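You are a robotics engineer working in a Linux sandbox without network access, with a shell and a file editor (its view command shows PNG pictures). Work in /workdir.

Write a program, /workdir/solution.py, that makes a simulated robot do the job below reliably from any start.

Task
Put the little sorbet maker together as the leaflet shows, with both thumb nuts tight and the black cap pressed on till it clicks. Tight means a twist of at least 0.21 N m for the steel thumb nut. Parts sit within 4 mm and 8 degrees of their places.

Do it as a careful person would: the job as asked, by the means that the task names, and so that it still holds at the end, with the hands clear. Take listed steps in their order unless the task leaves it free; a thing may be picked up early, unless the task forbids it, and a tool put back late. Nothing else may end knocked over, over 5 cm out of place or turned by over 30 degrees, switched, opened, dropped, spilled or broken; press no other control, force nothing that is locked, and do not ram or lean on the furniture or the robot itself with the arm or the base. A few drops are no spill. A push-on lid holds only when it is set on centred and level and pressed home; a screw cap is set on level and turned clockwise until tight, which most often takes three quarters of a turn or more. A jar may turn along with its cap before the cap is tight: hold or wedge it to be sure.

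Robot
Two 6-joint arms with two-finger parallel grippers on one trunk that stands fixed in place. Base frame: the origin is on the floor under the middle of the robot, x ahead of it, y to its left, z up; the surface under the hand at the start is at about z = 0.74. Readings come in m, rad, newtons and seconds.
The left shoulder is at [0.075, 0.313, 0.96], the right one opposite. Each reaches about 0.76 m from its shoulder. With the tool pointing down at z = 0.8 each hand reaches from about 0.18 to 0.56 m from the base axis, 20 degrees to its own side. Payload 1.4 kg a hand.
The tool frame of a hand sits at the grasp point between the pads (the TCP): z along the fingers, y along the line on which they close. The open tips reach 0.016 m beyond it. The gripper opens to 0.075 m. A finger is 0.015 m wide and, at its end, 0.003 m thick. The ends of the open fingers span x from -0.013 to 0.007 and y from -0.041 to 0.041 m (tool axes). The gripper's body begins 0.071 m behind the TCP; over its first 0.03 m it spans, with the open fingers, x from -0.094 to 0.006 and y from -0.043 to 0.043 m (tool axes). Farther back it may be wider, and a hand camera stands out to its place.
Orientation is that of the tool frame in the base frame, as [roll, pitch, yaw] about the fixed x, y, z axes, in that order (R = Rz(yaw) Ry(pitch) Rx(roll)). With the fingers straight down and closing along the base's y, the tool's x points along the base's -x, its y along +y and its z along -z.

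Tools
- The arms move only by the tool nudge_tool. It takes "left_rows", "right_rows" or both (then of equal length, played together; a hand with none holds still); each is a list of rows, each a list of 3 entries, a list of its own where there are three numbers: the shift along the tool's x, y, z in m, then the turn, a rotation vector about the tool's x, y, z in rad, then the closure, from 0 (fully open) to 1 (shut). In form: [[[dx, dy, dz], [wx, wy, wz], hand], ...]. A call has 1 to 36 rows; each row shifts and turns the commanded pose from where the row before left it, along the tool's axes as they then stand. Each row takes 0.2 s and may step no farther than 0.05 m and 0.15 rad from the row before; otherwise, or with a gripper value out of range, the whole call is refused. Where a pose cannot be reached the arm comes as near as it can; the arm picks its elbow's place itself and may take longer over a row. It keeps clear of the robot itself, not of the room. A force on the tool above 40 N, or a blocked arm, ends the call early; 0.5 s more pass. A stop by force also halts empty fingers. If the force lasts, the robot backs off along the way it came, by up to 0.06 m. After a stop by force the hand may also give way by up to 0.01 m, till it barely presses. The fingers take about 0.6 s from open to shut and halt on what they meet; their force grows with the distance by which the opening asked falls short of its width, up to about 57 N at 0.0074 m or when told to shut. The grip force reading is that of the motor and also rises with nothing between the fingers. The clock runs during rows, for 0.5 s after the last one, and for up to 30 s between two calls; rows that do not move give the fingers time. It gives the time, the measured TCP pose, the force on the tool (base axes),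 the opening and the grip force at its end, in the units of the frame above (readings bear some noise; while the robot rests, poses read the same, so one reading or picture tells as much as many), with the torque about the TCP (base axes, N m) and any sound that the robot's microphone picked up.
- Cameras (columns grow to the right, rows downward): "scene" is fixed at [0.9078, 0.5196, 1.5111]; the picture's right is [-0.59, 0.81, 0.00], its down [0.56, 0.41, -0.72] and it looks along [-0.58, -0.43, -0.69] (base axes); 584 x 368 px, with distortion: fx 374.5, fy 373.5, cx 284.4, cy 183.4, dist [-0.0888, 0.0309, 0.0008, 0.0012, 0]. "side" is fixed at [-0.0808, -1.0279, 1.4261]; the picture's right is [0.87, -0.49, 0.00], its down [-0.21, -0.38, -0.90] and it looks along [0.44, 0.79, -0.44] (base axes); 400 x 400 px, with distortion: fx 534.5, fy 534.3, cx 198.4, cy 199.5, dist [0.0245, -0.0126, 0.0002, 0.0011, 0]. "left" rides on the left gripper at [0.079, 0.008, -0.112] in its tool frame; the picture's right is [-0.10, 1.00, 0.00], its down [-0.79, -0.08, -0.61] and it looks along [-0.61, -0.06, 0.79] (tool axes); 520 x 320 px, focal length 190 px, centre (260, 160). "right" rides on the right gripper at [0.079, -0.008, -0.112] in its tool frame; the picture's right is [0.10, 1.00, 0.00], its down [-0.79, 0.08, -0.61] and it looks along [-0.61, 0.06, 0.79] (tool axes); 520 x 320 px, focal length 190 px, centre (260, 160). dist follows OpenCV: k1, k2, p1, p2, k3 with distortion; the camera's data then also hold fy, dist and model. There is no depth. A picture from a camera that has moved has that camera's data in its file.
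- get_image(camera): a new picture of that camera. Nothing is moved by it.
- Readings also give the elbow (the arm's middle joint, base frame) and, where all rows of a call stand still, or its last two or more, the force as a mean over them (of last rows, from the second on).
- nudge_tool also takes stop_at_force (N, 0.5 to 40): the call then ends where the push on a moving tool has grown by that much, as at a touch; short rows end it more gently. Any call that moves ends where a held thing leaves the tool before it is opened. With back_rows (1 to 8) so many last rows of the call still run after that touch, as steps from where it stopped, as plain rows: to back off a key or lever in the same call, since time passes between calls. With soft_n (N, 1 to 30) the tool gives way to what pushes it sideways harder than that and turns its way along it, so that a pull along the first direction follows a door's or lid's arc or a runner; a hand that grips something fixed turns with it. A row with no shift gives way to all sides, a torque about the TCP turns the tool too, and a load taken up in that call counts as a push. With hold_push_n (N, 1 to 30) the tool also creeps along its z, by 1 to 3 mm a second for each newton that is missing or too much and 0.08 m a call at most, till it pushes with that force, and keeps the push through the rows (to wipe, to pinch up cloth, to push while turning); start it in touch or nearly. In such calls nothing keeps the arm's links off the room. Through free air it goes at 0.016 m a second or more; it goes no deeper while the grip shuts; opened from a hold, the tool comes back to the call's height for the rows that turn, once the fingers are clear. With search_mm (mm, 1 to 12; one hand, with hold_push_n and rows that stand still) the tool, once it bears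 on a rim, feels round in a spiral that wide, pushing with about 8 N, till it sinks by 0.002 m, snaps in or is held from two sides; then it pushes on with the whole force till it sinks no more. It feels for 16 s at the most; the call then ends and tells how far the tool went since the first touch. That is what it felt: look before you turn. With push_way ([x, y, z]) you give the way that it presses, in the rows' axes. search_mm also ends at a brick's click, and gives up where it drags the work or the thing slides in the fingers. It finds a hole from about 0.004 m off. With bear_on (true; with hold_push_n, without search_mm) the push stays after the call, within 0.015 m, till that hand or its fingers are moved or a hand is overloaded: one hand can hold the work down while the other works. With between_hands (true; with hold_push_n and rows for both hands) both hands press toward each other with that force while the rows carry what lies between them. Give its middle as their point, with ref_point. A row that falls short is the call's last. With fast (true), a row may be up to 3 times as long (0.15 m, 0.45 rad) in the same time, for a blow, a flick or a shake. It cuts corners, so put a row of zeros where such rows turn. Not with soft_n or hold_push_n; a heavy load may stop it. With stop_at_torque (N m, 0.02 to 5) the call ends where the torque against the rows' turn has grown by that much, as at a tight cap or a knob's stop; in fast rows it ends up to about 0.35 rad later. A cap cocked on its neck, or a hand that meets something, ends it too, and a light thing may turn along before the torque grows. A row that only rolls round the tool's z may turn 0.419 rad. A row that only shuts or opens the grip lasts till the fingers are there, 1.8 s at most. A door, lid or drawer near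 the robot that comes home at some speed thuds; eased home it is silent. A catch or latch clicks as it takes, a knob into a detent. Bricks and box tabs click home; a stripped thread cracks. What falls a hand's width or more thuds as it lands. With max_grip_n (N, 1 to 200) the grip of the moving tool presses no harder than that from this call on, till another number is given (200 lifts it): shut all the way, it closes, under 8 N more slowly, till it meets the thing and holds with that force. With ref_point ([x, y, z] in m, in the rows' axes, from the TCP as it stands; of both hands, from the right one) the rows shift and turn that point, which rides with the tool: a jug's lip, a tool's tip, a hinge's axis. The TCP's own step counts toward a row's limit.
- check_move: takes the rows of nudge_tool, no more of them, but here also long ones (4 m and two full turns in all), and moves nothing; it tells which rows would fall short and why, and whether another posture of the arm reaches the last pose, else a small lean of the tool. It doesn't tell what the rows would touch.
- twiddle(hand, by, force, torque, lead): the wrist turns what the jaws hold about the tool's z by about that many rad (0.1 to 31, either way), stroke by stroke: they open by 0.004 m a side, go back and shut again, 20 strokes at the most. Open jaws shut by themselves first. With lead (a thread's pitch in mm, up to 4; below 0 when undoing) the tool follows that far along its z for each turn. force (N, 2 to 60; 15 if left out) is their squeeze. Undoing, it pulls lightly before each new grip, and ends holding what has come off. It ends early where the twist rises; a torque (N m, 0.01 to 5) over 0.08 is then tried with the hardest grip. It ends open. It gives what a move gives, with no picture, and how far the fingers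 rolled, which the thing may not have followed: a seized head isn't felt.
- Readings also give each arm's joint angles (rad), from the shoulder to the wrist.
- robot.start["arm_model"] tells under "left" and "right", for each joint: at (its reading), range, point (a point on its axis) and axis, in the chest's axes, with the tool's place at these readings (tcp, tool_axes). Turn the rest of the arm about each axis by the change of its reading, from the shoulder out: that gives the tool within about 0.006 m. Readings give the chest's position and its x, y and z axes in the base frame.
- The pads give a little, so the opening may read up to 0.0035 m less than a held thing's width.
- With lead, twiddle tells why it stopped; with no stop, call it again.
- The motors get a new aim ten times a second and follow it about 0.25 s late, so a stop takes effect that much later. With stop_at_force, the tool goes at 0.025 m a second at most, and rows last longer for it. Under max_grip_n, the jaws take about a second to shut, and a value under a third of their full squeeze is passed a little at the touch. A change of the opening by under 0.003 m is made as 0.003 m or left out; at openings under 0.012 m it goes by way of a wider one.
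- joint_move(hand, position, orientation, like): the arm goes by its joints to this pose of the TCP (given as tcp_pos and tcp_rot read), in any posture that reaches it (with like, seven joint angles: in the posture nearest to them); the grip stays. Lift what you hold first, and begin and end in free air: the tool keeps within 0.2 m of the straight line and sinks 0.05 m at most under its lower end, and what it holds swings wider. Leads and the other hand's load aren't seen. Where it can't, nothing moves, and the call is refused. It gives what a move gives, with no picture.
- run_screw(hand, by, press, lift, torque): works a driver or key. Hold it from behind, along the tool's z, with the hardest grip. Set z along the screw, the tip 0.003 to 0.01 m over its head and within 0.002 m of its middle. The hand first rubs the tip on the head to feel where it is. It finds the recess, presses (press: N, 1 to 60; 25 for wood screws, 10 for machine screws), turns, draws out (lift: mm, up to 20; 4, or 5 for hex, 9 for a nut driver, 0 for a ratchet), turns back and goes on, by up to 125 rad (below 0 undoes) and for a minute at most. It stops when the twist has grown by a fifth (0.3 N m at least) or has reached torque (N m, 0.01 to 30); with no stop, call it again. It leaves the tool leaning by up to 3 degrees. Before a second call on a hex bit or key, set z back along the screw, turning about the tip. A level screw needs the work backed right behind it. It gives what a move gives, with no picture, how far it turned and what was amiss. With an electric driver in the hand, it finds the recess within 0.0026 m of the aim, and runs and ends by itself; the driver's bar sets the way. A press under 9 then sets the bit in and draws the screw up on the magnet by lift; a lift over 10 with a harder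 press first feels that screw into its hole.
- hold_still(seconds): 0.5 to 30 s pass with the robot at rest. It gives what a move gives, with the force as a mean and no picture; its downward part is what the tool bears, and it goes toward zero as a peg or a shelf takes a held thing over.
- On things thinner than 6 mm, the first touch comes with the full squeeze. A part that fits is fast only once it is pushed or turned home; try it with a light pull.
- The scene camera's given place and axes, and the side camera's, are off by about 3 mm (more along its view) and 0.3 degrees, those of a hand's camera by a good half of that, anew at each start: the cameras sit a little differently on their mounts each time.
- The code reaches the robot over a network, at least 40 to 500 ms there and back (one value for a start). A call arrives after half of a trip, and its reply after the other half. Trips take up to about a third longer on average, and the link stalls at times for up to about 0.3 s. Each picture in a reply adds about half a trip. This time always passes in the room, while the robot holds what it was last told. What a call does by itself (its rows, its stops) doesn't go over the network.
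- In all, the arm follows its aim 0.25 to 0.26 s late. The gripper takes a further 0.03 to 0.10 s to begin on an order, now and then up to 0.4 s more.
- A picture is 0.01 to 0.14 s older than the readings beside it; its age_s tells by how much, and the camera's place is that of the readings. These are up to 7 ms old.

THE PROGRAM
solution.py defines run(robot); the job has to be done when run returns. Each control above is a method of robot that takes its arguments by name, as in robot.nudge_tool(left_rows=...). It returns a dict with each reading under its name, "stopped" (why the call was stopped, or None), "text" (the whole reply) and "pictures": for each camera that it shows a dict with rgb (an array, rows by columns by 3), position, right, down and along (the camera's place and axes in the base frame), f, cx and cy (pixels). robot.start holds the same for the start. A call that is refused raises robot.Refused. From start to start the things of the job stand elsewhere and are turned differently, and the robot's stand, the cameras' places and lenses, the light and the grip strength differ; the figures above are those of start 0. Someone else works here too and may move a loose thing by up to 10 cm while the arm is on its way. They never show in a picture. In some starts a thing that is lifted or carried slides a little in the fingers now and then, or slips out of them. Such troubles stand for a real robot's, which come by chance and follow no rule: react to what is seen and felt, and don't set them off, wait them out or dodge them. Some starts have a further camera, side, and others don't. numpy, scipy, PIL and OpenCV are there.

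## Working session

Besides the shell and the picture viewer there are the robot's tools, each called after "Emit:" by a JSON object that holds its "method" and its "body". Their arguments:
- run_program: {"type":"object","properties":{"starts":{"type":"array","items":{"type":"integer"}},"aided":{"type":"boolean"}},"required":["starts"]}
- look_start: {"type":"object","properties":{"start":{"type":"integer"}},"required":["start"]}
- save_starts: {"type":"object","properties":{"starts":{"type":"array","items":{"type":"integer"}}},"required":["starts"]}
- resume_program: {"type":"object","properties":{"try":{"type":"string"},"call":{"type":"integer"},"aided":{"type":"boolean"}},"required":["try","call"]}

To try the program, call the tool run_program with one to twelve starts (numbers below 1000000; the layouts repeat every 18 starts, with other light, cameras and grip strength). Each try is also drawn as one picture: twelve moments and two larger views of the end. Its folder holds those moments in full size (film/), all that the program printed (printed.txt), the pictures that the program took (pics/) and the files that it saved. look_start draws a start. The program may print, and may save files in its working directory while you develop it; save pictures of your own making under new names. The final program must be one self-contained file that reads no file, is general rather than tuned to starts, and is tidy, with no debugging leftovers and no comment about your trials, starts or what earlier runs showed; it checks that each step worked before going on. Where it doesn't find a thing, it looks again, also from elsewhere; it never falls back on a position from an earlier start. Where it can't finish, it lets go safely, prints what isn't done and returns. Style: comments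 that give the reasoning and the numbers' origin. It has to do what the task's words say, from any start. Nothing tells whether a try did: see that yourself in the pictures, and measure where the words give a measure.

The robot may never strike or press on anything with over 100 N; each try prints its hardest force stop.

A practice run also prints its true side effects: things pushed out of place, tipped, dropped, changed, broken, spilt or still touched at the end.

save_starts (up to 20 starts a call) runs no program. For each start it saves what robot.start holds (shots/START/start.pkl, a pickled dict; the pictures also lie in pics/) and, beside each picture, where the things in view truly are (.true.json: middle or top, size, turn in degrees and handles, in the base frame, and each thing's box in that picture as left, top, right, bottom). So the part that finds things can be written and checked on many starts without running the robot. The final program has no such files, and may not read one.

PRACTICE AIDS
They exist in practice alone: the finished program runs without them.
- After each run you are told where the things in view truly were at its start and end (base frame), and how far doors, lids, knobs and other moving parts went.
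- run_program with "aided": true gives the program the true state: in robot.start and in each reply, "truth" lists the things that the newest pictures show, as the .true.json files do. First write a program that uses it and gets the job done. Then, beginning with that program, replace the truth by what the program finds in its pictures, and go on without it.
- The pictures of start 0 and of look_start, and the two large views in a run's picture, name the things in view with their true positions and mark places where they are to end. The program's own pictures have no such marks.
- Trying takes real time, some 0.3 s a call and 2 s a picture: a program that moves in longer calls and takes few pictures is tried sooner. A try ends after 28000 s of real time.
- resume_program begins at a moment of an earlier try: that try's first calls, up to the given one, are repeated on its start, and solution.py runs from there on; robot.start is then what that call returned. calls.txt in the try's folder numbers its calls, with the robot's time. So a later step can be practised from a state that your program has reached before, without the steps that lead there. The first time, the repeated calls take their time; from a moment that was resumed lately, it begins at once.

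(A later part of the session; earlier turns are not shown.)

```bash
cd /workdir; cat src/i_grasp.py src/j_scene.py
```

```text
# ----------------------------------------------------------------------------
# Choosing how to take a part, so that the same hold also lets it be set down.
# ----------------------------------------------------------------------------
# The fingers open by this much more than the part is wide; the second is for tight places, at a cost.
SLACKS = ((0.016, 0.0), (0.009, 2.0))
LIFT = 0.036    # lifts the fingertips, which reach 16 mm beyond the TCP, 20 mm clear


def symmetries(shape):
    return spin(2, np.arange(shape.folds or 24) * 2 * np.pi / (shape.folds or 24))


@functools.cache
def holds(shape):
    """For each pinch: its width, the hand's poses in the part's frame, and their costs."""
    found = []
    for centre, axis, width, cost in shape.pinches:
        across = EZ if abs(axis[2]) < 0.5 else EX
        frames = [make_pose(centre, np.c_[np.cross(y, across), y, across]) for y in (axis, -axis)]
        # The finger narrows to its tip, so the deeper the part sits the better; its middle is at x = -2.5 mm.
        leans, depths = (a.ravel() for a in np.meshgrid(np.arange(0, 360, 6) * DEG, np.arange(1, 14, 3) * MM))
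        hands = np.concatenate([frame @ spin(1, leans) @ shift(np.c_[0 * depths + 2.5 * MM, 0 * depths, -depths])
                                for frame in frames])
        costs = cost + np.tile(depths / 0.008, 2) ** 2
        # Nothing but the pads may touch the part; inside the can they do so with their edges.
        balls, aloft = hand_balls(width + (0.016 if shape is CAN else 0.006)), shift(0, 0, 1)
        free = gap_to([Body(shape, aloft)], apply(aloft @ hands, balls[:, :3]), balls[:, 3]) > 0.002
        found.append((width, hands[free], costs[free]))
    return found


def way_in(hands):
    """The direction from which open fingers come: as upright as it can be along the pads."""
    y = hands[..., :3, 1]
    return unit(EZ - y * y[..., 2:])


def stance_cost(room, hands, lifts):
    """How awkward it is to have the hand at each pose, and lifted from it by each of lifts; inf if it cannot be."""
    costs = np.where((hands[:, 2, 2] < -0.1) & (np.abs(hands[:, 2, 1]) < 0.6), 3 * hands[:, 2, 1] ** 2, np.inf)
    postures = []
    for lift in [np.zeros((len(hands), 3)), *lifts]:
        fine = np.flatnonzero(np.isfinite(costs))
        q = np.zeros((len(hands), 6))
        if len(fine):
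            q[fine] = room.arm.solve(shift(np.broadcast_to(lift, (len(hands), 3))[fine]) @ hands[fine])
        spare = joint_room(q)
        costs += np.where(spare > 0.05, (0.1 / np.maximum(spare, 0.05)) ** 2, np.inf) / (1 + len(lifts))
        postures.append(q)
    for q, least in zip(postures, [1.5 * MM] + [4 * MM] * len(lifts)):
        fine = np.flatnonzero(np.isfinite(costs))
        for part in np.array_split(fine, len(fine) // 300 + 1) if len(fine) else ():
            gaps = room.gap(q[part])
            costs[part] += np.where(gaps > least, (2 * least / np.maximum(gaps, least)) ** 2, np.inf)
    return costs


@dataclasses.dataclass
class Move:
    """One way to carry a part."""
    cost: float = np.inf
    arm: Arm = None
    body: Body = None
    width: float = 0.0          # of the part between the fingers
    opening: float = 0.0
    hand: np.ndarray = None     # the hand's pose in the part's frame
    goal: np.ndarray = None     # the pose that the part is to have
    stroke: float = 0.0         # how far the hand can turn the part clockwise from there


def hover_height(body, hands):
    """How far to lift the hand till its fingers are 20 mm clear of the part."""
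    return np.maximum(apply(body.pose, body.shape.points)[:, 2].max() - hands[..., 2, 3], 0) + LIFT


def setting_costs(room, hands, goals, rise, screw):
    """For each hand and goal: the cost of bringing the part there from rise (m) above, and the stroke if it is screwed.

    A stroke is a whole number of a nut's flats, with room for one more heading to tighten it. Short ones cost more,
    as more of them are needed.
    """
    costs = stance_cost(room, (goals @ hands[:, None]).reshape(-1, 4, 4), [rise * EZ]).reshape(len(hands), -1)
    if not screw:
        return costs, np.zeros(costs.shape)
    flats = np.arange(1, 4)
    strokes = [np.mean([np.roll(costs, k, 1) for k in range(n * len(goals) // 6 + 2)], 0) + 6 / n for n in flats]
    return np.min(strokes, 0), 60 * DEG * flats[np.argmin(strokes, 0)]


def plan_move(arms, room_for, body, lift, goals, rise, screw=False):
    """The least awkward move that lifts body by lift (m) and brings it to one of the goals."""
    best, turns = Move(), symmetries(body.shape)
    for (slack, tight), (width, hands, costs), arm in itertools.product(SLACKS, holds(body.shape), arms):
        hands, costs = hands[costs + tight < best.cost], costs[costs + tight < best.cost] + tight
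        if len(hands) == 0:
            continue
        room = room_for(arm, width + slack, without=[body])
        taking = (body.pose @ turns @ hands[:, None]).reshape(-1, 4, 4)
        lifts = [way_in(taking) * hover_height(body, taking)[:, None]] + [lift * EZ] * (lift > LIFT)
        taking = stance_cost(room, taking, lifts).reshape(len(hands), -1)
        fine = costs + taking.min(1) < best.cost
        if not fine.any():
            continue
        hands, costs, taking = hands[fine], costs[fine], taking[fine]
        setting, strokes = setting_costs(room, hands, goals, rise, screw)
        costs = costs + taking.min(1) + setting.min(1)
        k = costs.argmin()
        if costs[k] < best.cost:
            turn, goal = turns[taking[k].argmin()], setting[k].argmin()
            best = Move(costs[k], arm, body, width, width + slack, turn @ hands[k], goals[goal] @ inv(turn), strokes[k, goal])
    return best


def resting_pose(shape):
    """How a shape stands on the table at x = y = 0; the crank's arm sinks till its end touches."""
    lean = spin(1, (9 if shape is CRANK else 0) * DEG)
    return shift(0, 0, TABLE - apply(lean, shape.points)[:, 2].min()) @ lean


def free_spots(shape, bench, others):
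    """Lists of poses in which shape can be set down on the table, one list for each of a few handy spots."""
    # The table's near edge is 0.25 m before the bench's origin.
    edge = max(bench.position[0] - 0.235, 0.17)
    places = grid([0.1, 0.45, 0], 0.025) + [edge + 0.13, 0, 0]
    handy = norm(np.c_[places[:, 0] - 0.34, 0.5 * (np.abs(places[:, 1]) - 0.15)])
    turns = spin(2, np.arange(24) * 15 * DEG) @ shift(-shape.middle * [1, 1, 0]) @ resting_pose(shape)
    skin, taken = shape.skin(), []
    for place in places[np.argsort(handy)]:
        if all(norm(place - old) > 0.07 for old in taken):
            poses = shift(place) @ turns
            points = apply(poses, skin)
            free = (gap_to(others, points, 0.0, table=False) > 0.03) & (points[..., 0].min(1) > edge)
            if free.any():
                taken.append(place)
                yield poses[free]


# ----------------------------------------------------------------------------
# The scene: moving about in it, looking at it and keeping track of its things.
# ----------------------------------------------------------------------------
# Postures of the left arm (the right one mirrors them). The survey's were picked so that their pictures cover
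# the table and together pin down the arm's errors; the hand stays above everything that can stand there.
MIRROR = {"left": np.ones(6), "right": np.array([-1, 1, 1, 1, -1, -1])}
PARK = np.array([0.95, -0.15, 0.1, 1.2, 0.0, 0.0])
SURVEY = np.array([[-0.05, 0.08, 0.03, 1.38, -0.26, 0.05], [-0.44, 0.17, 0.22, 1.28, 0.86, 0.44],
                   [-0.60, 0.31, 0.04, 1.35, 0.68, 1.42], [-0.55, 0.59, -0.57, 0.98, -0.44, 1.59],
                   [-0.27, -0.47, 0.69, 0.72, 0.39, 1.47], [-0.24, -0.79, 0.28, 1.32, -0.11, 1.43],
                   [-0.18, -0.59, 0.72, 0.73, -0.01, -0.35], [-0.86, 0.73, -0.97, 1.37, 0.21, 0.02],
                   [-0.81, 0.50, -0.44, 1.25, 0.03, -0.63], [-0.76, 0.32, -0.21, 1.28, -0.11, -1.09],
                   [-0.30, -0.14, 0.82, -0.17, -0.79, -1.19], [0.82, 0.38, -0.07, 1.38, -0.67, -1.46]])
# Before anything is found: as high as the tallest part, and as the leaflets beyond x = 0.52 m.
UNSEEN = Body(Shape("unseen").slab((180, 900), (-800, 800), (700, 945)).slab((520, 900), (-800, 800), (700, 1010)),
              np.eye(4))


# The part of the table on which things may lie (x, y).
AREA = np.array([0.19, -0.6]), np.array([0.66, 0.6])
# A part that seems to lean by less than this (degrees) stands upright; small parts' fits are the least sure.
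LEAST_LEAN = {PAIL: 5, CAN: 5, DASHER: 5, LID: 5, BRIDGE: 2, NUT: 8, CAP: 10}


def arm_as_body(arm):
    """What an arm hides from the other hand's camera."""
    frames, cube = arm.frames, grid([1, 1, 1], 1)
    shape = Shape("arm").slab((-82, -6), (-36, 36), (-210, -105)).slab((-6, 108), (-24, 24), (-146, -96))
    for corners in gripper_corners(arm.opening):
        shape.block((corners[:, None] + 1.5 * MM * cube).reshape(-1, 3))
    joints = np.vstack([frames[2:5, :3, 3], apply(frames[4], WRIST_MOTOR[1])])
    for link in itertools.pairwise(apply(inv(frames[6]), joints)):
        shape.block((np.array(link)[:, None] + 0.033 * cube).reshape(-1, 3))
    return Body(shape, frames[6])


def set_upright(body):
    if tilt(body.pose) < LEAST_LEAN.get(body.shape, 0) * DEG:
        middle = shift(body.shape.middle)
        body.pose = upright((body.pose @ middle)[:3, 3], heading(body.pose)) @ inv(middle)


def slab(centre, reach, top):
    """A square of the table's space in which something may stand."""
    return Body(Shape("slab").slab(*[(-reach / MM, reach / MM)] * 2, (0, top / MM)), shift(*centre[:2], 0))


def top_of(bodies):
    return max(apply(body.pose, body.shape.points)[:, 2].max() for body in bodies)


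def align(view, body, others, reach=0.012):
    """The shift across the line of sight that puts body's edges on those in the picture."""
    sight = unit(apply(body.pose, body.shape.middle) - view.camera[:3, 3])
    right = unit(np.cross(view.camera[:3, 1], sight))
    pose, _ = search([view], body.shape, [body.pose], grid([reach] * 2, 0.7 * MM) @ [right, np.cross(sight, right)], others)
    return pose[:3, 3] - body.position


def register(view, bodies, others=()):
    """Correct a camera's pose by bodies whose places are known; far from the survey's postures it is some mm off."""
    shown = [visible_edges(view, body, [*bodies, *others])[3].sum() for body in bodies]
    if max(shown) > 60:
        view.set_camera(shift(-align(view, bodies[np.argmax(shown)], [*bodies, *others])) @ view.camera)
    fixed = [Body(body.shape, body.pose, [1e-5] * 6) for body in bodies]
    view.spread = LOOSE_VIEW
    view.set_camera(*fit([view], fixed, others, (4, 3, 2, 1.5, 1), trust=0.1))


class Scene:
    def __init__(self, robot):
        self.robot = robot
        self.arms = [Arm(robot, side) for side in SHOULDER]
        self.rng = np.random.default_rng(0)
        self.things = []
        self.assembled = []         # the pail and what is in it or on it
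        self.hazards = [UNSEEN]     # where something may stand that has not been found
        self.last_view = {}

    def other(self, arm):
        return self.arms[arm is self.arms[0]]

    def part(self, shape):
        return next(body for body in self.things if body.shape is shape)

    def but(self, *bodies):
        """All other things, with the held ones where the hands now have them."""
        for arm in self.arms:
            if arm.held:
                arm.held.pose = arm.pose @ arm.grip
        return [body for body in self.things if body not in bodies]

    def room(self, arm, opening=None, without=(), postures=()):
        """The space for arm with the fingers at opening; the other arm may also take these postures."""
        other = self.other(arm)
        centres, radii = arm_balls(joint_frames(other.side, np.array([other.q, *postures])), hand_balls(other.opening))
        big = radii > 0.01
        return Room(arm, self.but(arm.held, *without) + self.hazards, arm.opening if opening is None else opening,
                    apply(arm.grip, arm.held.shape.skin()) if arm.held and arm.held not in without else None,
                    (centres[:, big].reshape(-1, 3), np.tile(radii[big], len(centres))))

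    def ceiling(self):
        """The height of the tallest thing that stands loose."""
        return top_of(self.but(self.part(BENCH), *(arm.held for arm in self.arms)))

    def overhead(self, arm, q):
        """Postures over q in which the hand and its load are above all loose things, the least changed first."""
        room, frames = self.room(arm), arm.true_frames(q, 0.0)
        across = frames[1, :3, 1]
        changes = sorted(itertools.product(range(-5, 6), range(3)), key=lambda change: np.hypot(*change))
        hands = np.array([moved(frames[6], np.r_[0.06 * back * np.cross(EZ, across), 10 * DEG * lean * across])
                          for lean, back in changes])
        lowest = (apply(hands, room.hand[:, :3])[..., 2] - room.hand[:, 3]).min(1)
        hands[:, 2, 3] += np.maximum(self.ceiling() + 0.02 - lowest, 0)
        postures = arm.solve(hands)
        postures = postures[joint_room(postures) > 0.05]
        return postures[room.gap(postures) > 0.012]

    def go(self, arm, *stops):
        """Go through postures by clear ways; between the inner ones, above all loose things."""
        corners = [arm.goal]
        for k, q in enumerate(stops):
            room = self.room(arm)
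            if 0 < k < len(stops) - 1:
                room.bodies.append(slab([0.98, 0], 0.8, self.ceiling()))
            if np.abs(q - corners[-1]).max() > 0.002:
                corners += room.route(corners[-1], q, self.rng)
        stopped = arm.glide(corners[1:])
        if stopped or np.abs(arm.goal - arm.q).max() > 0.08:
            arm.relax()
            raise Trouble(f"the {arm.side} arm did not get where it was sent ({stopped})")
        arm.learn()

    def travel(self, arm, q):
        """Go up, across and down to q, as someone may have moved a thing into any lower way."""
        self.go(arm, *([*self.overhead(arm, end), end][0] for end in (arm.goal, q)), q)

    def park(self, arm):
        if np.abs(arm.goal - PARK * MIRROR[arm.side]).max() > 0.01:
            self.travel(arm, PARK * MIRROR[arm.side])
            arm.resync()

    def look(self, arm):
        view = self.last_view[arm] = View(arm, self.robot.get_image(camera=arm.side)["pictures"][arm.side])
        view.blockers = [arm_as_body(self.other(arm))]
        arm.q = view.q
        return view

    def imagine(self, arm, q):
        """The view that the arm's camera would have in a posture; it has no picture."""
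        view = copy.copy(self.last_view[arm])
        view.q, view.colour, view.spread = q, None, VIEW_SPREAD
        view.place(np.zeros(6))
        return view

    def lookouts(self, arm, centre, room, count):
        """Views that the arm's camera could have of centre, from postures drawn at random."""
        # The wrist is bent no farther than in the survey, where the calibration holds.
        q = self.rng.uniform([-1.5, -1.0, -1.0, -0.4, -1.0, -1.7], [1.5, 1.3, 1.2, 1.42, 1.0, 1.7], (30000, 6))
        x, y, z = apply(inv(forward(arm.side, q) @ arm.mount()), centre[None])[:, 0].T
        # The gripper covers the picture's lower middle.
        q = q[(z > 0.13) & (z < 0.36) & (np.abs(x) < 0.6 * z) & (y < -0.1 * z) & (y > -0.6 * z)][:500]
        views, blockers = [self.imagine(arm, posture) for posture in q[room.gap(q) > 0.02][:count]], [arm_as_body(self.other(arm))]
        for view in views:
            view.blockers = blockers
        return views

    def shift_with(self, body, pose):
        """Give body a new pose; the pail takes all that is in it along."""
        body.pose = pose
        for each in self.assembled:
            if each.base is body:
                each.pose = pose @ each.expected

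    def sighted(self, views, body):
        """Fit a thing anew to close views, if they show enough of it."""
        others = self.but(body)
        pose, _ = search(views, body.shape, [body.pose], grid([0.01, 0.01, 0], 0.5 * MM), others)
        lean = 0.004 if tilt(body.pose) < 0.02 else 0.04
        new = Body(body.shape, pose, [0.003, 0.003, 0.0015, lean, lean, 0.08])
        fit(views, [new], others, trust=0.2)
        print('  sighted', body.shape.name, fmt(difference(new.pose, body.pose)), round(new.score, 2), round(new.seen))  #dbg
        record(views, [new], others)  #dbg
        if new.seen > 12 + 100 * norm(body.shape.high - body.shape.low):
            if new.score < 0.45:
                body.lost = True
                raise Trouble(f"the {body.shape.name} is not where it was")
            set_upright(new)
            self.shift_with(body, new.pose)

    def approach(self, arm, q, body):
        """Look down from over q, to see that body and the tall things near it are still where they were."""
        options, shown = [*self.overhead(arm, q), q][:20], []
        for posture in options:
            view = self.imagine(arm, posture)
            view.blockers = [Body(arm.held.shape, view.tool @ arm.grip)] if arm.held else []
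            shown.append(visible_edges(view, body, self.but(body, arm.held))[3].sum())
        self.travel(arm, options[np.argmax(shown >= 0.6 * np.max(shown))])
        view = self.look(arm)
        self.sighted([view], body)
        for thing in self.but(body, arm.held, *self.assembled[1:]):
            if thing.shape in (PAIL, CAN, DASHER) and norm(thing.position - body.position) < 0.3:
                self.sighted([view], thing)
        return view

    def look_over(self, low, high, count, views, known):
        """Take count more pictures of a part of the table, each of what the others have shown least."""
        middle = np.r_[(low + high) / 2, TABLE + 0.012]
        cells = middle + grid(np.r_[(high - low) / 2, 0], max(0.02, (high - low).max() / 30))

        def shown(view):
            away = view.camera[:3, 3] - cells
            return in_sight(view, cells, known) * np.sqrt(np.abs(unit(away)[:, 2])) * np.minimum(0.25 / norm(away), 1) ** 2

        for arm in self.arms:
            self.park(arm)
        taken, sight = [], 0.15 + sum(shown(view) for view in views) + np.zeros(len(cells))
        options = [view for arm in self.arms if not arm.held for centre in cells[self.rng.choice(len(cells), 4)]
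                   for view in self.lookouts(arm, centre, self.room(arm), 20)]
        gains = [shown(view) for view in options]
        for _ in range(min(count, len(options))):
            # Pictures from nearly the same place add little.
            fresh = [min([1] + [norm(view.camera[:3, 3] - old.camera[:3, 3]) / 0.12 for old in taken]) for view in options]
            k = np.argmax(np.log1p(gains / sight).sum(1) * fresh)
            sight += gains[k]
            taken.append(options[k])
        for arm in self.arms:
            for view in sorted((view for view in taken if view.arm is arm), key=lambda view: view.q[5]):
                self.park(self.other(arm))
                self.travel(arm, view.q)
                views.append(self.look(arm))
                register(views[-1], known)

    def locate(self, body):
        """Find a thing anew: where it was, then round there, then all over the table."""
        group = self.assembled if body.shape is PAIL else [body]
        others, centre, views = self.but(*group, *(arm.held for arm in self.arms)), body.position[:2], []
        # Till it is found, the arms keep above all places that it may have been moved to.
        self.hazards = [slab(centre, 0.1 + norm((body.shape.high - body.shape.low)[:2]) / 2, top_of(group))]
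        try:
            for reach, count in ((0.02, 3), (0.13, 4), (0.17, 4), (1.0, 12), (1.0, 12)):
                low, high = np.clip([centre - reach, centre + reach], *AREA)
                self.look_over(low, high, count, views, [other for other in others if not other.lost])
                found = refine(views, body.shape, body.pose, others, 0.012, 0.15)
                found.score *= min(1, 0.3 + tinted(views, found))
                if found.score < SURE[body.shape]:
                    found = find(Plan(views, *np.clip([low - 0.1, high + 0.1], *AREA)), body.shape, others)
                print('  locate', body.shape.name, reach, fmt(difference(found.pose, body.pose)), found.score)  #dbg
                record(views, [found], others)  #dbg
                if found.score > SURE[body.shape]:
                    set_upright(found)
                    twins = found.pose @ symmetries(body.shape)
                    self.shift_with(body, min(twins, key=lambda T: norm(difference(T, body.pose)[3:])))
                    body.lost = False
                    return
        finally:
            self.hazards = []
        raise DeadEnd(f"the {body.shape.name} is nowhere to be seen")

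    def survey(self):
        """Calibrate the arms and find the bench and all the parts."""
        for arm in self.arms:
            if arm.pose[2, 3] < 0.99:
                arm.follow(arm.straight(shift(0, 0, 1.0 - arm.pose[2, 3]) @ arm.target))
            self.go(arm, PARK * MIRROR[arm.side])
            arm.resync()
        views = []
        for arm in self.arms:
            for q in SURVEY:
                self.go(arm, q * MIRROR[arm.side])
                views.append(self.look(arm))
            self.go(arm, PARK * MIRROR[arm.side])
        tracks = calibrate(self.arms, views)
        plan, found = Plan(views, *AREA), []
        for shape in (BENCH, PAIL, CAN, LID, DASHER):
            found.append(find(plan, shape, found))
        level(self.arms, views, tracks, found)
        self.things, self.hazards, self.assembled = found, [], [found[1]]
        plan = Plan(views, *AREA)
        for shape in (BRIDGE, CRANK, CAP, NUT, NUT):
            self.things.append(find(plan, shape, self.things))
        for body in self.things:
            set_upright(body)
            print(body.shape.name, body.position.round(4), round(heading(body.pose) / DEG), round(tilt(body.pose) / DEG), round(body.score, 2))  #dbg
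            body.lost = body.score < SURE[body.shape] and body.shape is not BENCH
```

```bash
cd /workdir; sed -n 1,290p src/k_job.py
```

```text
# ----------------------------------------------------------------------------
# The job.
# ----------------------------------------------------------------------------
def fmt(v, k=1e3): return np.round(np.asarray(v) * k, 1).tolist()  #dbg
def record(*args): pass  #dbg


class Step:
    """How a part goes in (lengths in mm).

    It ends with its origin at x and height in the pail's frame, and has play there. On the way down it passes
    entries: what it meets, at which height of that, and the play there if it is so little that it needs care.
    """

    def __init__(self, shape, mass, height, play, entries, x=0, yaw=0.0):
        self.shape, self.mass, self.height, self.play = shape, mass, height * MM, play * MM
        self.entries = [(target, level * MM, room * MM) for target, level, room in entries]
        # It comes from 20 mm over its first entry, and over the pail's rim.
        self.top = (max(FLOOR[entries[0][0]] + entries[0][1], 145) + 20) * MM
        # All the right ways to sit; round parts and the nuts may come at any heading.
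        self.keyed = shape in (DASHER, BRIDGE, CRANK)
        self.seats = upright(np.array([x, 0, height]) * MM, yaw) @ symmetries(PAIL if self.keyed else CAN)
        # The points of the part that have to be in line, in its own frame.
        self.probes = np.array([[x, 0, 0] for x in ((-STUD_X, STUD_X) if shape is BRIDGE else (0,))]) * MM


# The leaflet's order. The masses are from how far the arm sags, the plays from the shapes.
FLOOR = {PAIL: 0, CAN: 14, DASHER: 18, CRANK: 184}
STEPS = [Step(CAN, 0.28, 14, 1.3, [(PAIL, 30, 1.3)]),
         Step(DASHER, 0.15, 18, 5, [(CAN, 135, 0)]),
         Step(LID, 0.16, 142, 2.5, [(DASHER, 189, 0), (DASHER, 178, 0), (DASHER, 158, 0), (CAN, 135, 1.5)]),
         Step(BRIDGE, 0.42, 172, 0.9, [(DASHER, 196, 0), (DASHER, 185, 0), (PAIL, STUD_TOP, 0.9), (DASHER, 165, 0)]),
         Step(NUT, 0.05, 184, 0.2, [(PAIL, STUD_TOP, 0.6)], x=STUD_X),
         Step(NUT, 0.05, 184, 0.2, [(PAIL, STUD_TOP, 0.6)], x=-STUD_X),
         Step(CRANK, 0.1, 184, 2.5, [(DASHER, 196, 1.0), (DASHER, 185, 0)], yaw=90 * DEG),
         Step(CAP, 0.01, 203, 2.5, [(CRANK, 30, 0.8)])]
HOVER = 4.5 * MM
HUB = 9 * MM        # the crank sags on its square, so only the middle of its hub tells where the shaft is
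# A nut drops till its foot is at THREAD and then sinks by PITCH a turn.
THREAD, PITCH = 191.5 * MM, 1.25 * MM
FLAT = 60 * DEG


class Fitting:
    """A held part on its way to its seat."""

    def __init__(self, scene, move, step):
        self.scene, self.arm, self.step, self.pail = scene, move.arm, step, scene.part(PAIL)
        self.seat = min(step.seats, key=lambda seat: norm(difference(self.pail.pose @ seat, move.goal)))

    def at(self, shape, height):
        """The part's pose when its origin is at this height of the pail or of a thing in it."""
        target, pivot = self.scene.part(shape), HUB if shape is CRANK else height
        pose = self.pail.pose @ self.seat
        pose[:3, 3] = apply(target.pose, np.r_[self.seat[:2, 3], pivot]) + (height - pivot) * EZ
        if self.step.shape is CRANK:
            pose = pose @ spin(2, wrap(heading(target.pose) - heading(pose), 90 * DEG))
        return pose

    def hand(self, shape, height):
        return self.at(shape, height) @ inv(self.arm.grip)

    def above(self, shape, height):
        """How far the part's highest probe is above that."""
        probes = self.step.probes
        return (apply(self.arm.pose @ self.arm.grip, probes) - apply(self.at(shape, height), probes))[:, 2].max()


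class Job(Scene):
    # ---- Taking and leaving parts ----
    def arrive(self, arm, T, up):
        """Come down on T from up above it."""
        path = arm.reach(line(shift(up) @ T, T, norm(up) / 4.5))
        # Joints that the way down hardly moves get a run-up of their own, or friction would leave them anywhere.
        travel = path[-1] - path[0]
        way = np.where(np.abs(travel) > 0.004, np.sign(travel), np.where(arm.way < 0, -1, 1))
        path -= np.outer(np.linspace(1, 0, len(path)), way * np.maximum(0.016 - np.abs(travel), 0))
        path[-1] = arm.solve(T, way)
        back = np.linspace(arm.goal, path[0], 2 + int(np.abs(path[0] - arm.goal).max() / 0.04))[1:]
        arm.run([*back, path[0], *path[1:-1], (path[-2] + 3 * path[-1]) / 4, path[-1]])
        print('   arrive', fmt(difference(arm.pose, T)), fmt(arm.q - arm.goal), fmt(arm.bias))  #dbg
        arm.learn()

    def grasp(self, move, mass):
        """Close the fingers on a part."""
        arm, body = move.arm, move.body
        self.park(self.other(arm))
        arm.closure, arm.opening = 1 - move.opening / FULL_OPENING, max(arm.opening, move.opening)
        up, height = way_in(body.pose @ move.hand), hover_height(body, body.pose @ move.hand)

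        def hand(over):
            return shift(up * over) @ body.pose @ move.hand

        first = self.approach(arm, arm.reach(hand(height)), body)
        self.go(arm, arm.reach(hand(height)))
        arm.resync()
        first.spread = 2.5 * VIEW_SPREAD
        self.sighted([first, self.look(arm)], body)
        for _ in range(3):
            self.arrive(arm, hand(height - 0.016), up * 0.02)
            if norm(difference(arm.pose, arm.target)[:3]) < 0.3 * (move.opening - move.width) - MM:
                break
        arm.run(arm.straight(hand(0), 0.006))
        miss = difference(hand(0), arm.pose)[:3]
        if norm(miss) > 1.5 * MM:
            arm.run(arm.straight(shift(np.clip(0.7 * miss, -0.003, 0.003)) @ arm.target, 0.001))
        print('  at pick', fmt(miss), fmt(difference(arm.pose, hand(0))))  #dbg
        arm.play_rows(arm.finger_rows(0), max_grip_n=200)
        print('  closed', fmt(difference(arm.pose, hand(0))), arm.opening, arm.reply[arm.side + '_grasp_force'])  #dbg
        if not max(move.width - 0.006, 0.0025) < arm.opening < move.width + 0.004:
            body.lost = True
            raise Trouble(f"the fingers closed to {arm.opening / MM:.0f} mm on the {body.shape.name}")
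        arm.held, arm.grip = body, inv(arm.pose) @ body.pose
        arm.load = np.r_[apply(arm.grip, body.shape.middle), mass]

    def lift(self, arm, height):
        arm.run(arm.straight(shift(0, 0, height) @ arm.target, 0.006))
        print('  lifted', fmt(difference(arm.pose, arm.target)), arm.opening, fmt(arm.force, 1))  #dbg
        self.check_grip(arm, self.look(arm))

    def check_grip(self, arm, view):
        """See how the part sits in the fingers; it may have slid in them, or out of them."""
        body = arm.held
        others = self.but(body)
        # A small part's lean hardly shows, so it counts as unchanged unless another one fits clearly better.
        lean = 0.012 if body.shape in (NUT, CAP, LID) else 0.03
        new = Body(body.shape, shift(align(view, body, others, 0.004)) @ body.pose, [0.0012] * 3 + [lean] * 3, body.pose)
        fit([view], [new], others, trust=0.2)
        print('  grip', fmt(difference(new.pose, body.pose)), round(new.score, 2), round(new.seen), arm.opening)  #dbg
        if new.score < 0.62 and new.seen > 15:
            slid = refine([view], body.shape, body.pose, others, 0.01, 0.2)
            print('  slid?', fmt(difference(slid.pose, body.pose)), round(slid.score, 2), round(slid.seen))  #dbg
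            new = slid if slid.score > new.score + 0.1 and slid.seen > 15 else new
        record([view], [new], others)  #dbg
        if arm.opening < 0.0025:
            arm.held, arm.load, body.lost = None, NO_LOAD, True
            raise Trouble(f"the {body.shape.name} has slipped out of the fingers")
        arm.grip = inv(view.tool) @ new.pose

    def release(self, arm, opening):
        body = arm.held
        body.pose = arm.pose @ arm.grip
        arm.held, arm.load = None, NO_LOAD
        arm.freeze()
        arm.play_rows(arm.rows([arm.goal]) + arm.finger_rows(opening))
        T = arm.target
        arm.run(arm.straight(shift(way_in(T) * hover_height(body, T)) @ T, 0.008))

    def set_down(self, move):
        """Put the held part on the table."""
        arm, body = move.arm, move.body
        self.travel(arm, arm.reach(shift(0, 0, LIFT) @ move.goal @ inv(arm.grip)))
        self.check_grip(arm, self.look(arm))
        arm.run(arm.straight(shift(0, 0, -0.003) @ move.goal @ inv(arm.grip), 0.004))
        self.release(arm, move.opening)
        body.pose = move.goal
        self.sighted([self.look(arm)], body)

    # ---- Measuring a part against the pail, with both hands' cameras ----
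    def loosen(self, body, spread):
        """The bodies for a fit: body, the pail about where it is, and its contents where they sit in it."""
        pail = self.part(PAIL)
        pail.expected, pail.spread = upright(pail.position, heading(pail.pose)), [0.002] * 3 + [0.003, 0.003, 0.01]
        body.expected, body.spread = body.pose, spread
        return [body, *self.assembled]

    def bring_observer(self, fitting):
        """Put the other hand's camera where it best tells how the held part lies to what it has to meet."""
        arm, step, observer = fitting.arm, fitting.step, self.other(fitting.arm)
        shape, height, _ = max(step.entries, key=lambda entry: entry[2])
        postures = [arm.reach(fitting.hand(*place)) for place in ((shape, height + HOVER), (PAIL, step.top), (PAIL, step.height))]
        others = self.but(arm.held, *self.assembled)
        own, hand = self.imagine(arm, postures[0]), arm_as_body(arm)
        own.blockers, hand.pose = [], own.tool
        bodies = self.loosen(Body(step.shape, own.tool @ arm.grip), [0.002] * 3 + [0.02] * 3)
        # How the probes shift against the target when the cameras and the bodies move; height matters less.
        probes, target = apply(bodies[0].pose, step.probes), bodies.index(self.part(shape))
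        J = np.zeros((len(probes), 2 + len(bodies), 3, 6))
        for k, sign in ((0, 1), (target, -1)):
            J[:, 2 + k] = [sign * carried(probe - bodies[k].position)[:3] * [[1], [1], [0.4]] for probe in probes]
        J = J.swapaxes(1, 2).reshape(3 * len(probes), -1)
        centre = probes.mean(0)
        options = [view for view in self.lookouts(observer, centre, self.room(observer, postures=postures), 120)
                   if unit(view.camera[:3, 3] - centre)[2] > 0.15][:50]
        if not options:
            raise Trouble(f"the {observer.side} hand finds no place to watch from")
        options[0].spread = LOOSE_VIEW
        known = prior_equations([own, options[0]], bodies, np.zeros((2, 6)))[0]
        index = np.r_[0:6, 12:len(known)]
        known[np.ix_(index, index)] += 0.03 * edge_equations([own], bodies, others, 1)[0]

        def doubt(view):
            view.blockers, H = [hand], known.copy()
            H[6:, 6:] += 0.03 * edge_equations([view], bodies, others, 1)[0]
            return np.trace(J @ np.linalg.solve(H, J.T))

        best = min(options, key=doubt)
        print('  observer options', len(options), best.q.round(2), fmt(best.camera[:3, 3] - centre), fmt(np.sqrt(doubt(best) / len(probes))))  #dbg
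        self.travel(observer, best.q)

    def measure(self, arm, body):
        """Fit the part, the pail and its contents to both hands' pictures; the working hand's camera sets the frame."""
        pail, own = self.part(PAIL), self.look(arm)
        if arm.held:
            self.check_grip(arm, own)
        self.sighted([own], pail)
        side, others = self.look(self.other(arm)), self.but(body, *self.assembled)
        register(side, self.assembled, [body, *others])
        lean = 0.04 if not arm.held else 0.012 if body.shape in (NUT, CAP, LID) else 0.02
        bodies = self.loosen(body, [0.002] * 3 + [lean] * 3)
        old = [b.pose for b in bodies]  #dbg
        cameras = fit([own, side], bodies, others, trust=0.1)
        for b, o in zip(bodies, old): print('  measured', b.shape.name, fmt(difference(b.pose, o)), round(b.score, 2), round(b.seen), fmt(difference(inv(pail.pose) @ b.pose, np.eye(4))) if b is not pail else (fmt(b.position), fmt(tilt(b.pose)), fmt(side.rest))) if b.seen > 10 else 0  #dbg
        record([own, side], bodies, others, cameras)  #dbg
        if pail.score < 0.45:
            pail.lost = True
            raise Trouble("the pail is not where it was")
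        if arm.held:
            arm.grip = inv(own.tool) @ body.pose

    def settle(self, body, fitting):
        """Check that a part that was let go sits right, and from then on fit it as riding on the pail."""
        step, rest = fitting.step, inv(fitting.pail.pose) @ body.pose
        miss = difference(rest, fitting.seat)
        print('  released at', fmt(miss))  #dbg
        # A part that has caught on something is 7 mm high at the least; the crank sags by 4 degrees.
        if (body.score < 0.35 or norm(miss[:2]) > step.play + 0.003 or abs(miss[2]) > 0.0035
                or norm(miss[3:] * [1, 1, step.keyed]) > 7.5 * DEG):
            body.lost = body.score < 0.45
            raise Trouble(f"the {body.shape.name} does not sit right")
        position = fitting.seat[:3, 3] + np.r_[miss[:2], 0] * min(1, step.play / norm(miss[:2]))
        body.expected = make_pose(position, rest[:3, :3]) if body.shape is CRANK else upright(position, heading(rest))
        lean = 0.015 if body.shape is CRANK else 0.002
        body.base, body.spread = fitting.pail, [0.3 * MM + 0.25 * step.play] * 2 + [0.4 * MM, lean, lean, 0.02]
        self.assembled.append(body)
        # What goes over the dasher's shaft pulls it to within a millimetre of its own middle.
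        if body.shape in (LID, BRIDGE, CRANK):
            dasher = self.part(DASHER)
            dasher.expected = upright(np.r_[apply(body.expected, HUB * EZ)[:2], FLOOR[DASHER] * MM], heading(dasher.expected))
            dasher.spread = [0.7 * MM] * 2 + dasher.spread[2:]

    # ---- Fitting a part ----
    def trim(self, arm, probes, wanted, tolerance):
        """Set the wrist so that the shoulder alone will lower the probes (tool frame) onto the wanted points.

        A joint that moves stops anywhere within some mrad, but one at rest stays put. So only the joints that
        have to are moved, again and again till the readings agree.
        """
        joints = np.arange(3, 4 + len(probes))
        for _ in range(9):
            now = apply(arm.pose, probes)
            J = np.array([jacobian(arm.frames, point)[:3] for point in now])
            dip = (wanted - now)[:, 2].mean() / J[:, 2, 1].mean()
            miss = (now + J[..., 1] * dip - wanted)[:, :2]
            print('    trim', fmt(miss), fmt((now - wanted)[:, 2]))  #dbg
            levers = J[:, :2, joints].reshape(-1, len(joints))
            change = np.zeros(6)
            change[joints] = np.linalg.lstsq(levers, -miss.ravel(), rcond=None)[0]
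            change[joints] *= np.abs(change[joints]) * np.abs(levers).max(0) > 0.4 * tolerance
            if norm(miss).max() < tolerance or not change.any():
                return
            arm.freeze()
            goal = arm.goal + np.clip(change, -0.04, 0.04)
            run_up = np.sign(change) * np.maximum(np.abs(goal - arm.goal), 0.016)
            arm.run([goal - run_up * share for share in (1, 1, 0.7, 0.4, 0.15, 0)])
            arm.bias += 0.2 * np.clip(arm.goal - arm.q, -0.01, 0.01) * (change != 0)

    def dip(self, fitting, shape, height):
        """Lower the part past an entry by the shoulder alone, which is about level with it; tells if it went in."""
        arm = fitting.arm
        arm.freeze()
        for drop in (fitting.above(shape, height) + 0.006, 0.004):
            turn = drop / arm.pressing()[1]
            arm.run(np.linspace(arm.goal, arm.goal + turn * np.eye(6)[1], 5)[1:])
            print('  dip', shape.name, fmt(height), fmt(apply(arm.pose @ arm.grip, fitting.step.probes) - apply(fitting.at(shape, height), fitting.step.probes)), fmt(arm.force, 1))  #dbg
            # Friction holds a free part back by up to 3 mm; one that is stuck stays about level with the entry.
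            if not -0.004 < fitting.above(shape, height) < -0.001:
                break
        return fitting.above(shape, height) < -0.004

    def sink(self, fitting, shape, height):
        """Lower the part straight past an entry; tells if it went in."""
        for depth in (0.006, 0.009):
            fitting.arm.run(fitting.arm.straight(fitting.hand(shape, height - depth), 0.004))
            print('  sink', shape.name, fmt(height), fmt(fitting.above(shape, height)))  #dbg
            if not -0.004 < fitting.above(shape, height) < -0.001:
                break
        return fitting.above(shape, height) < -0.004
```

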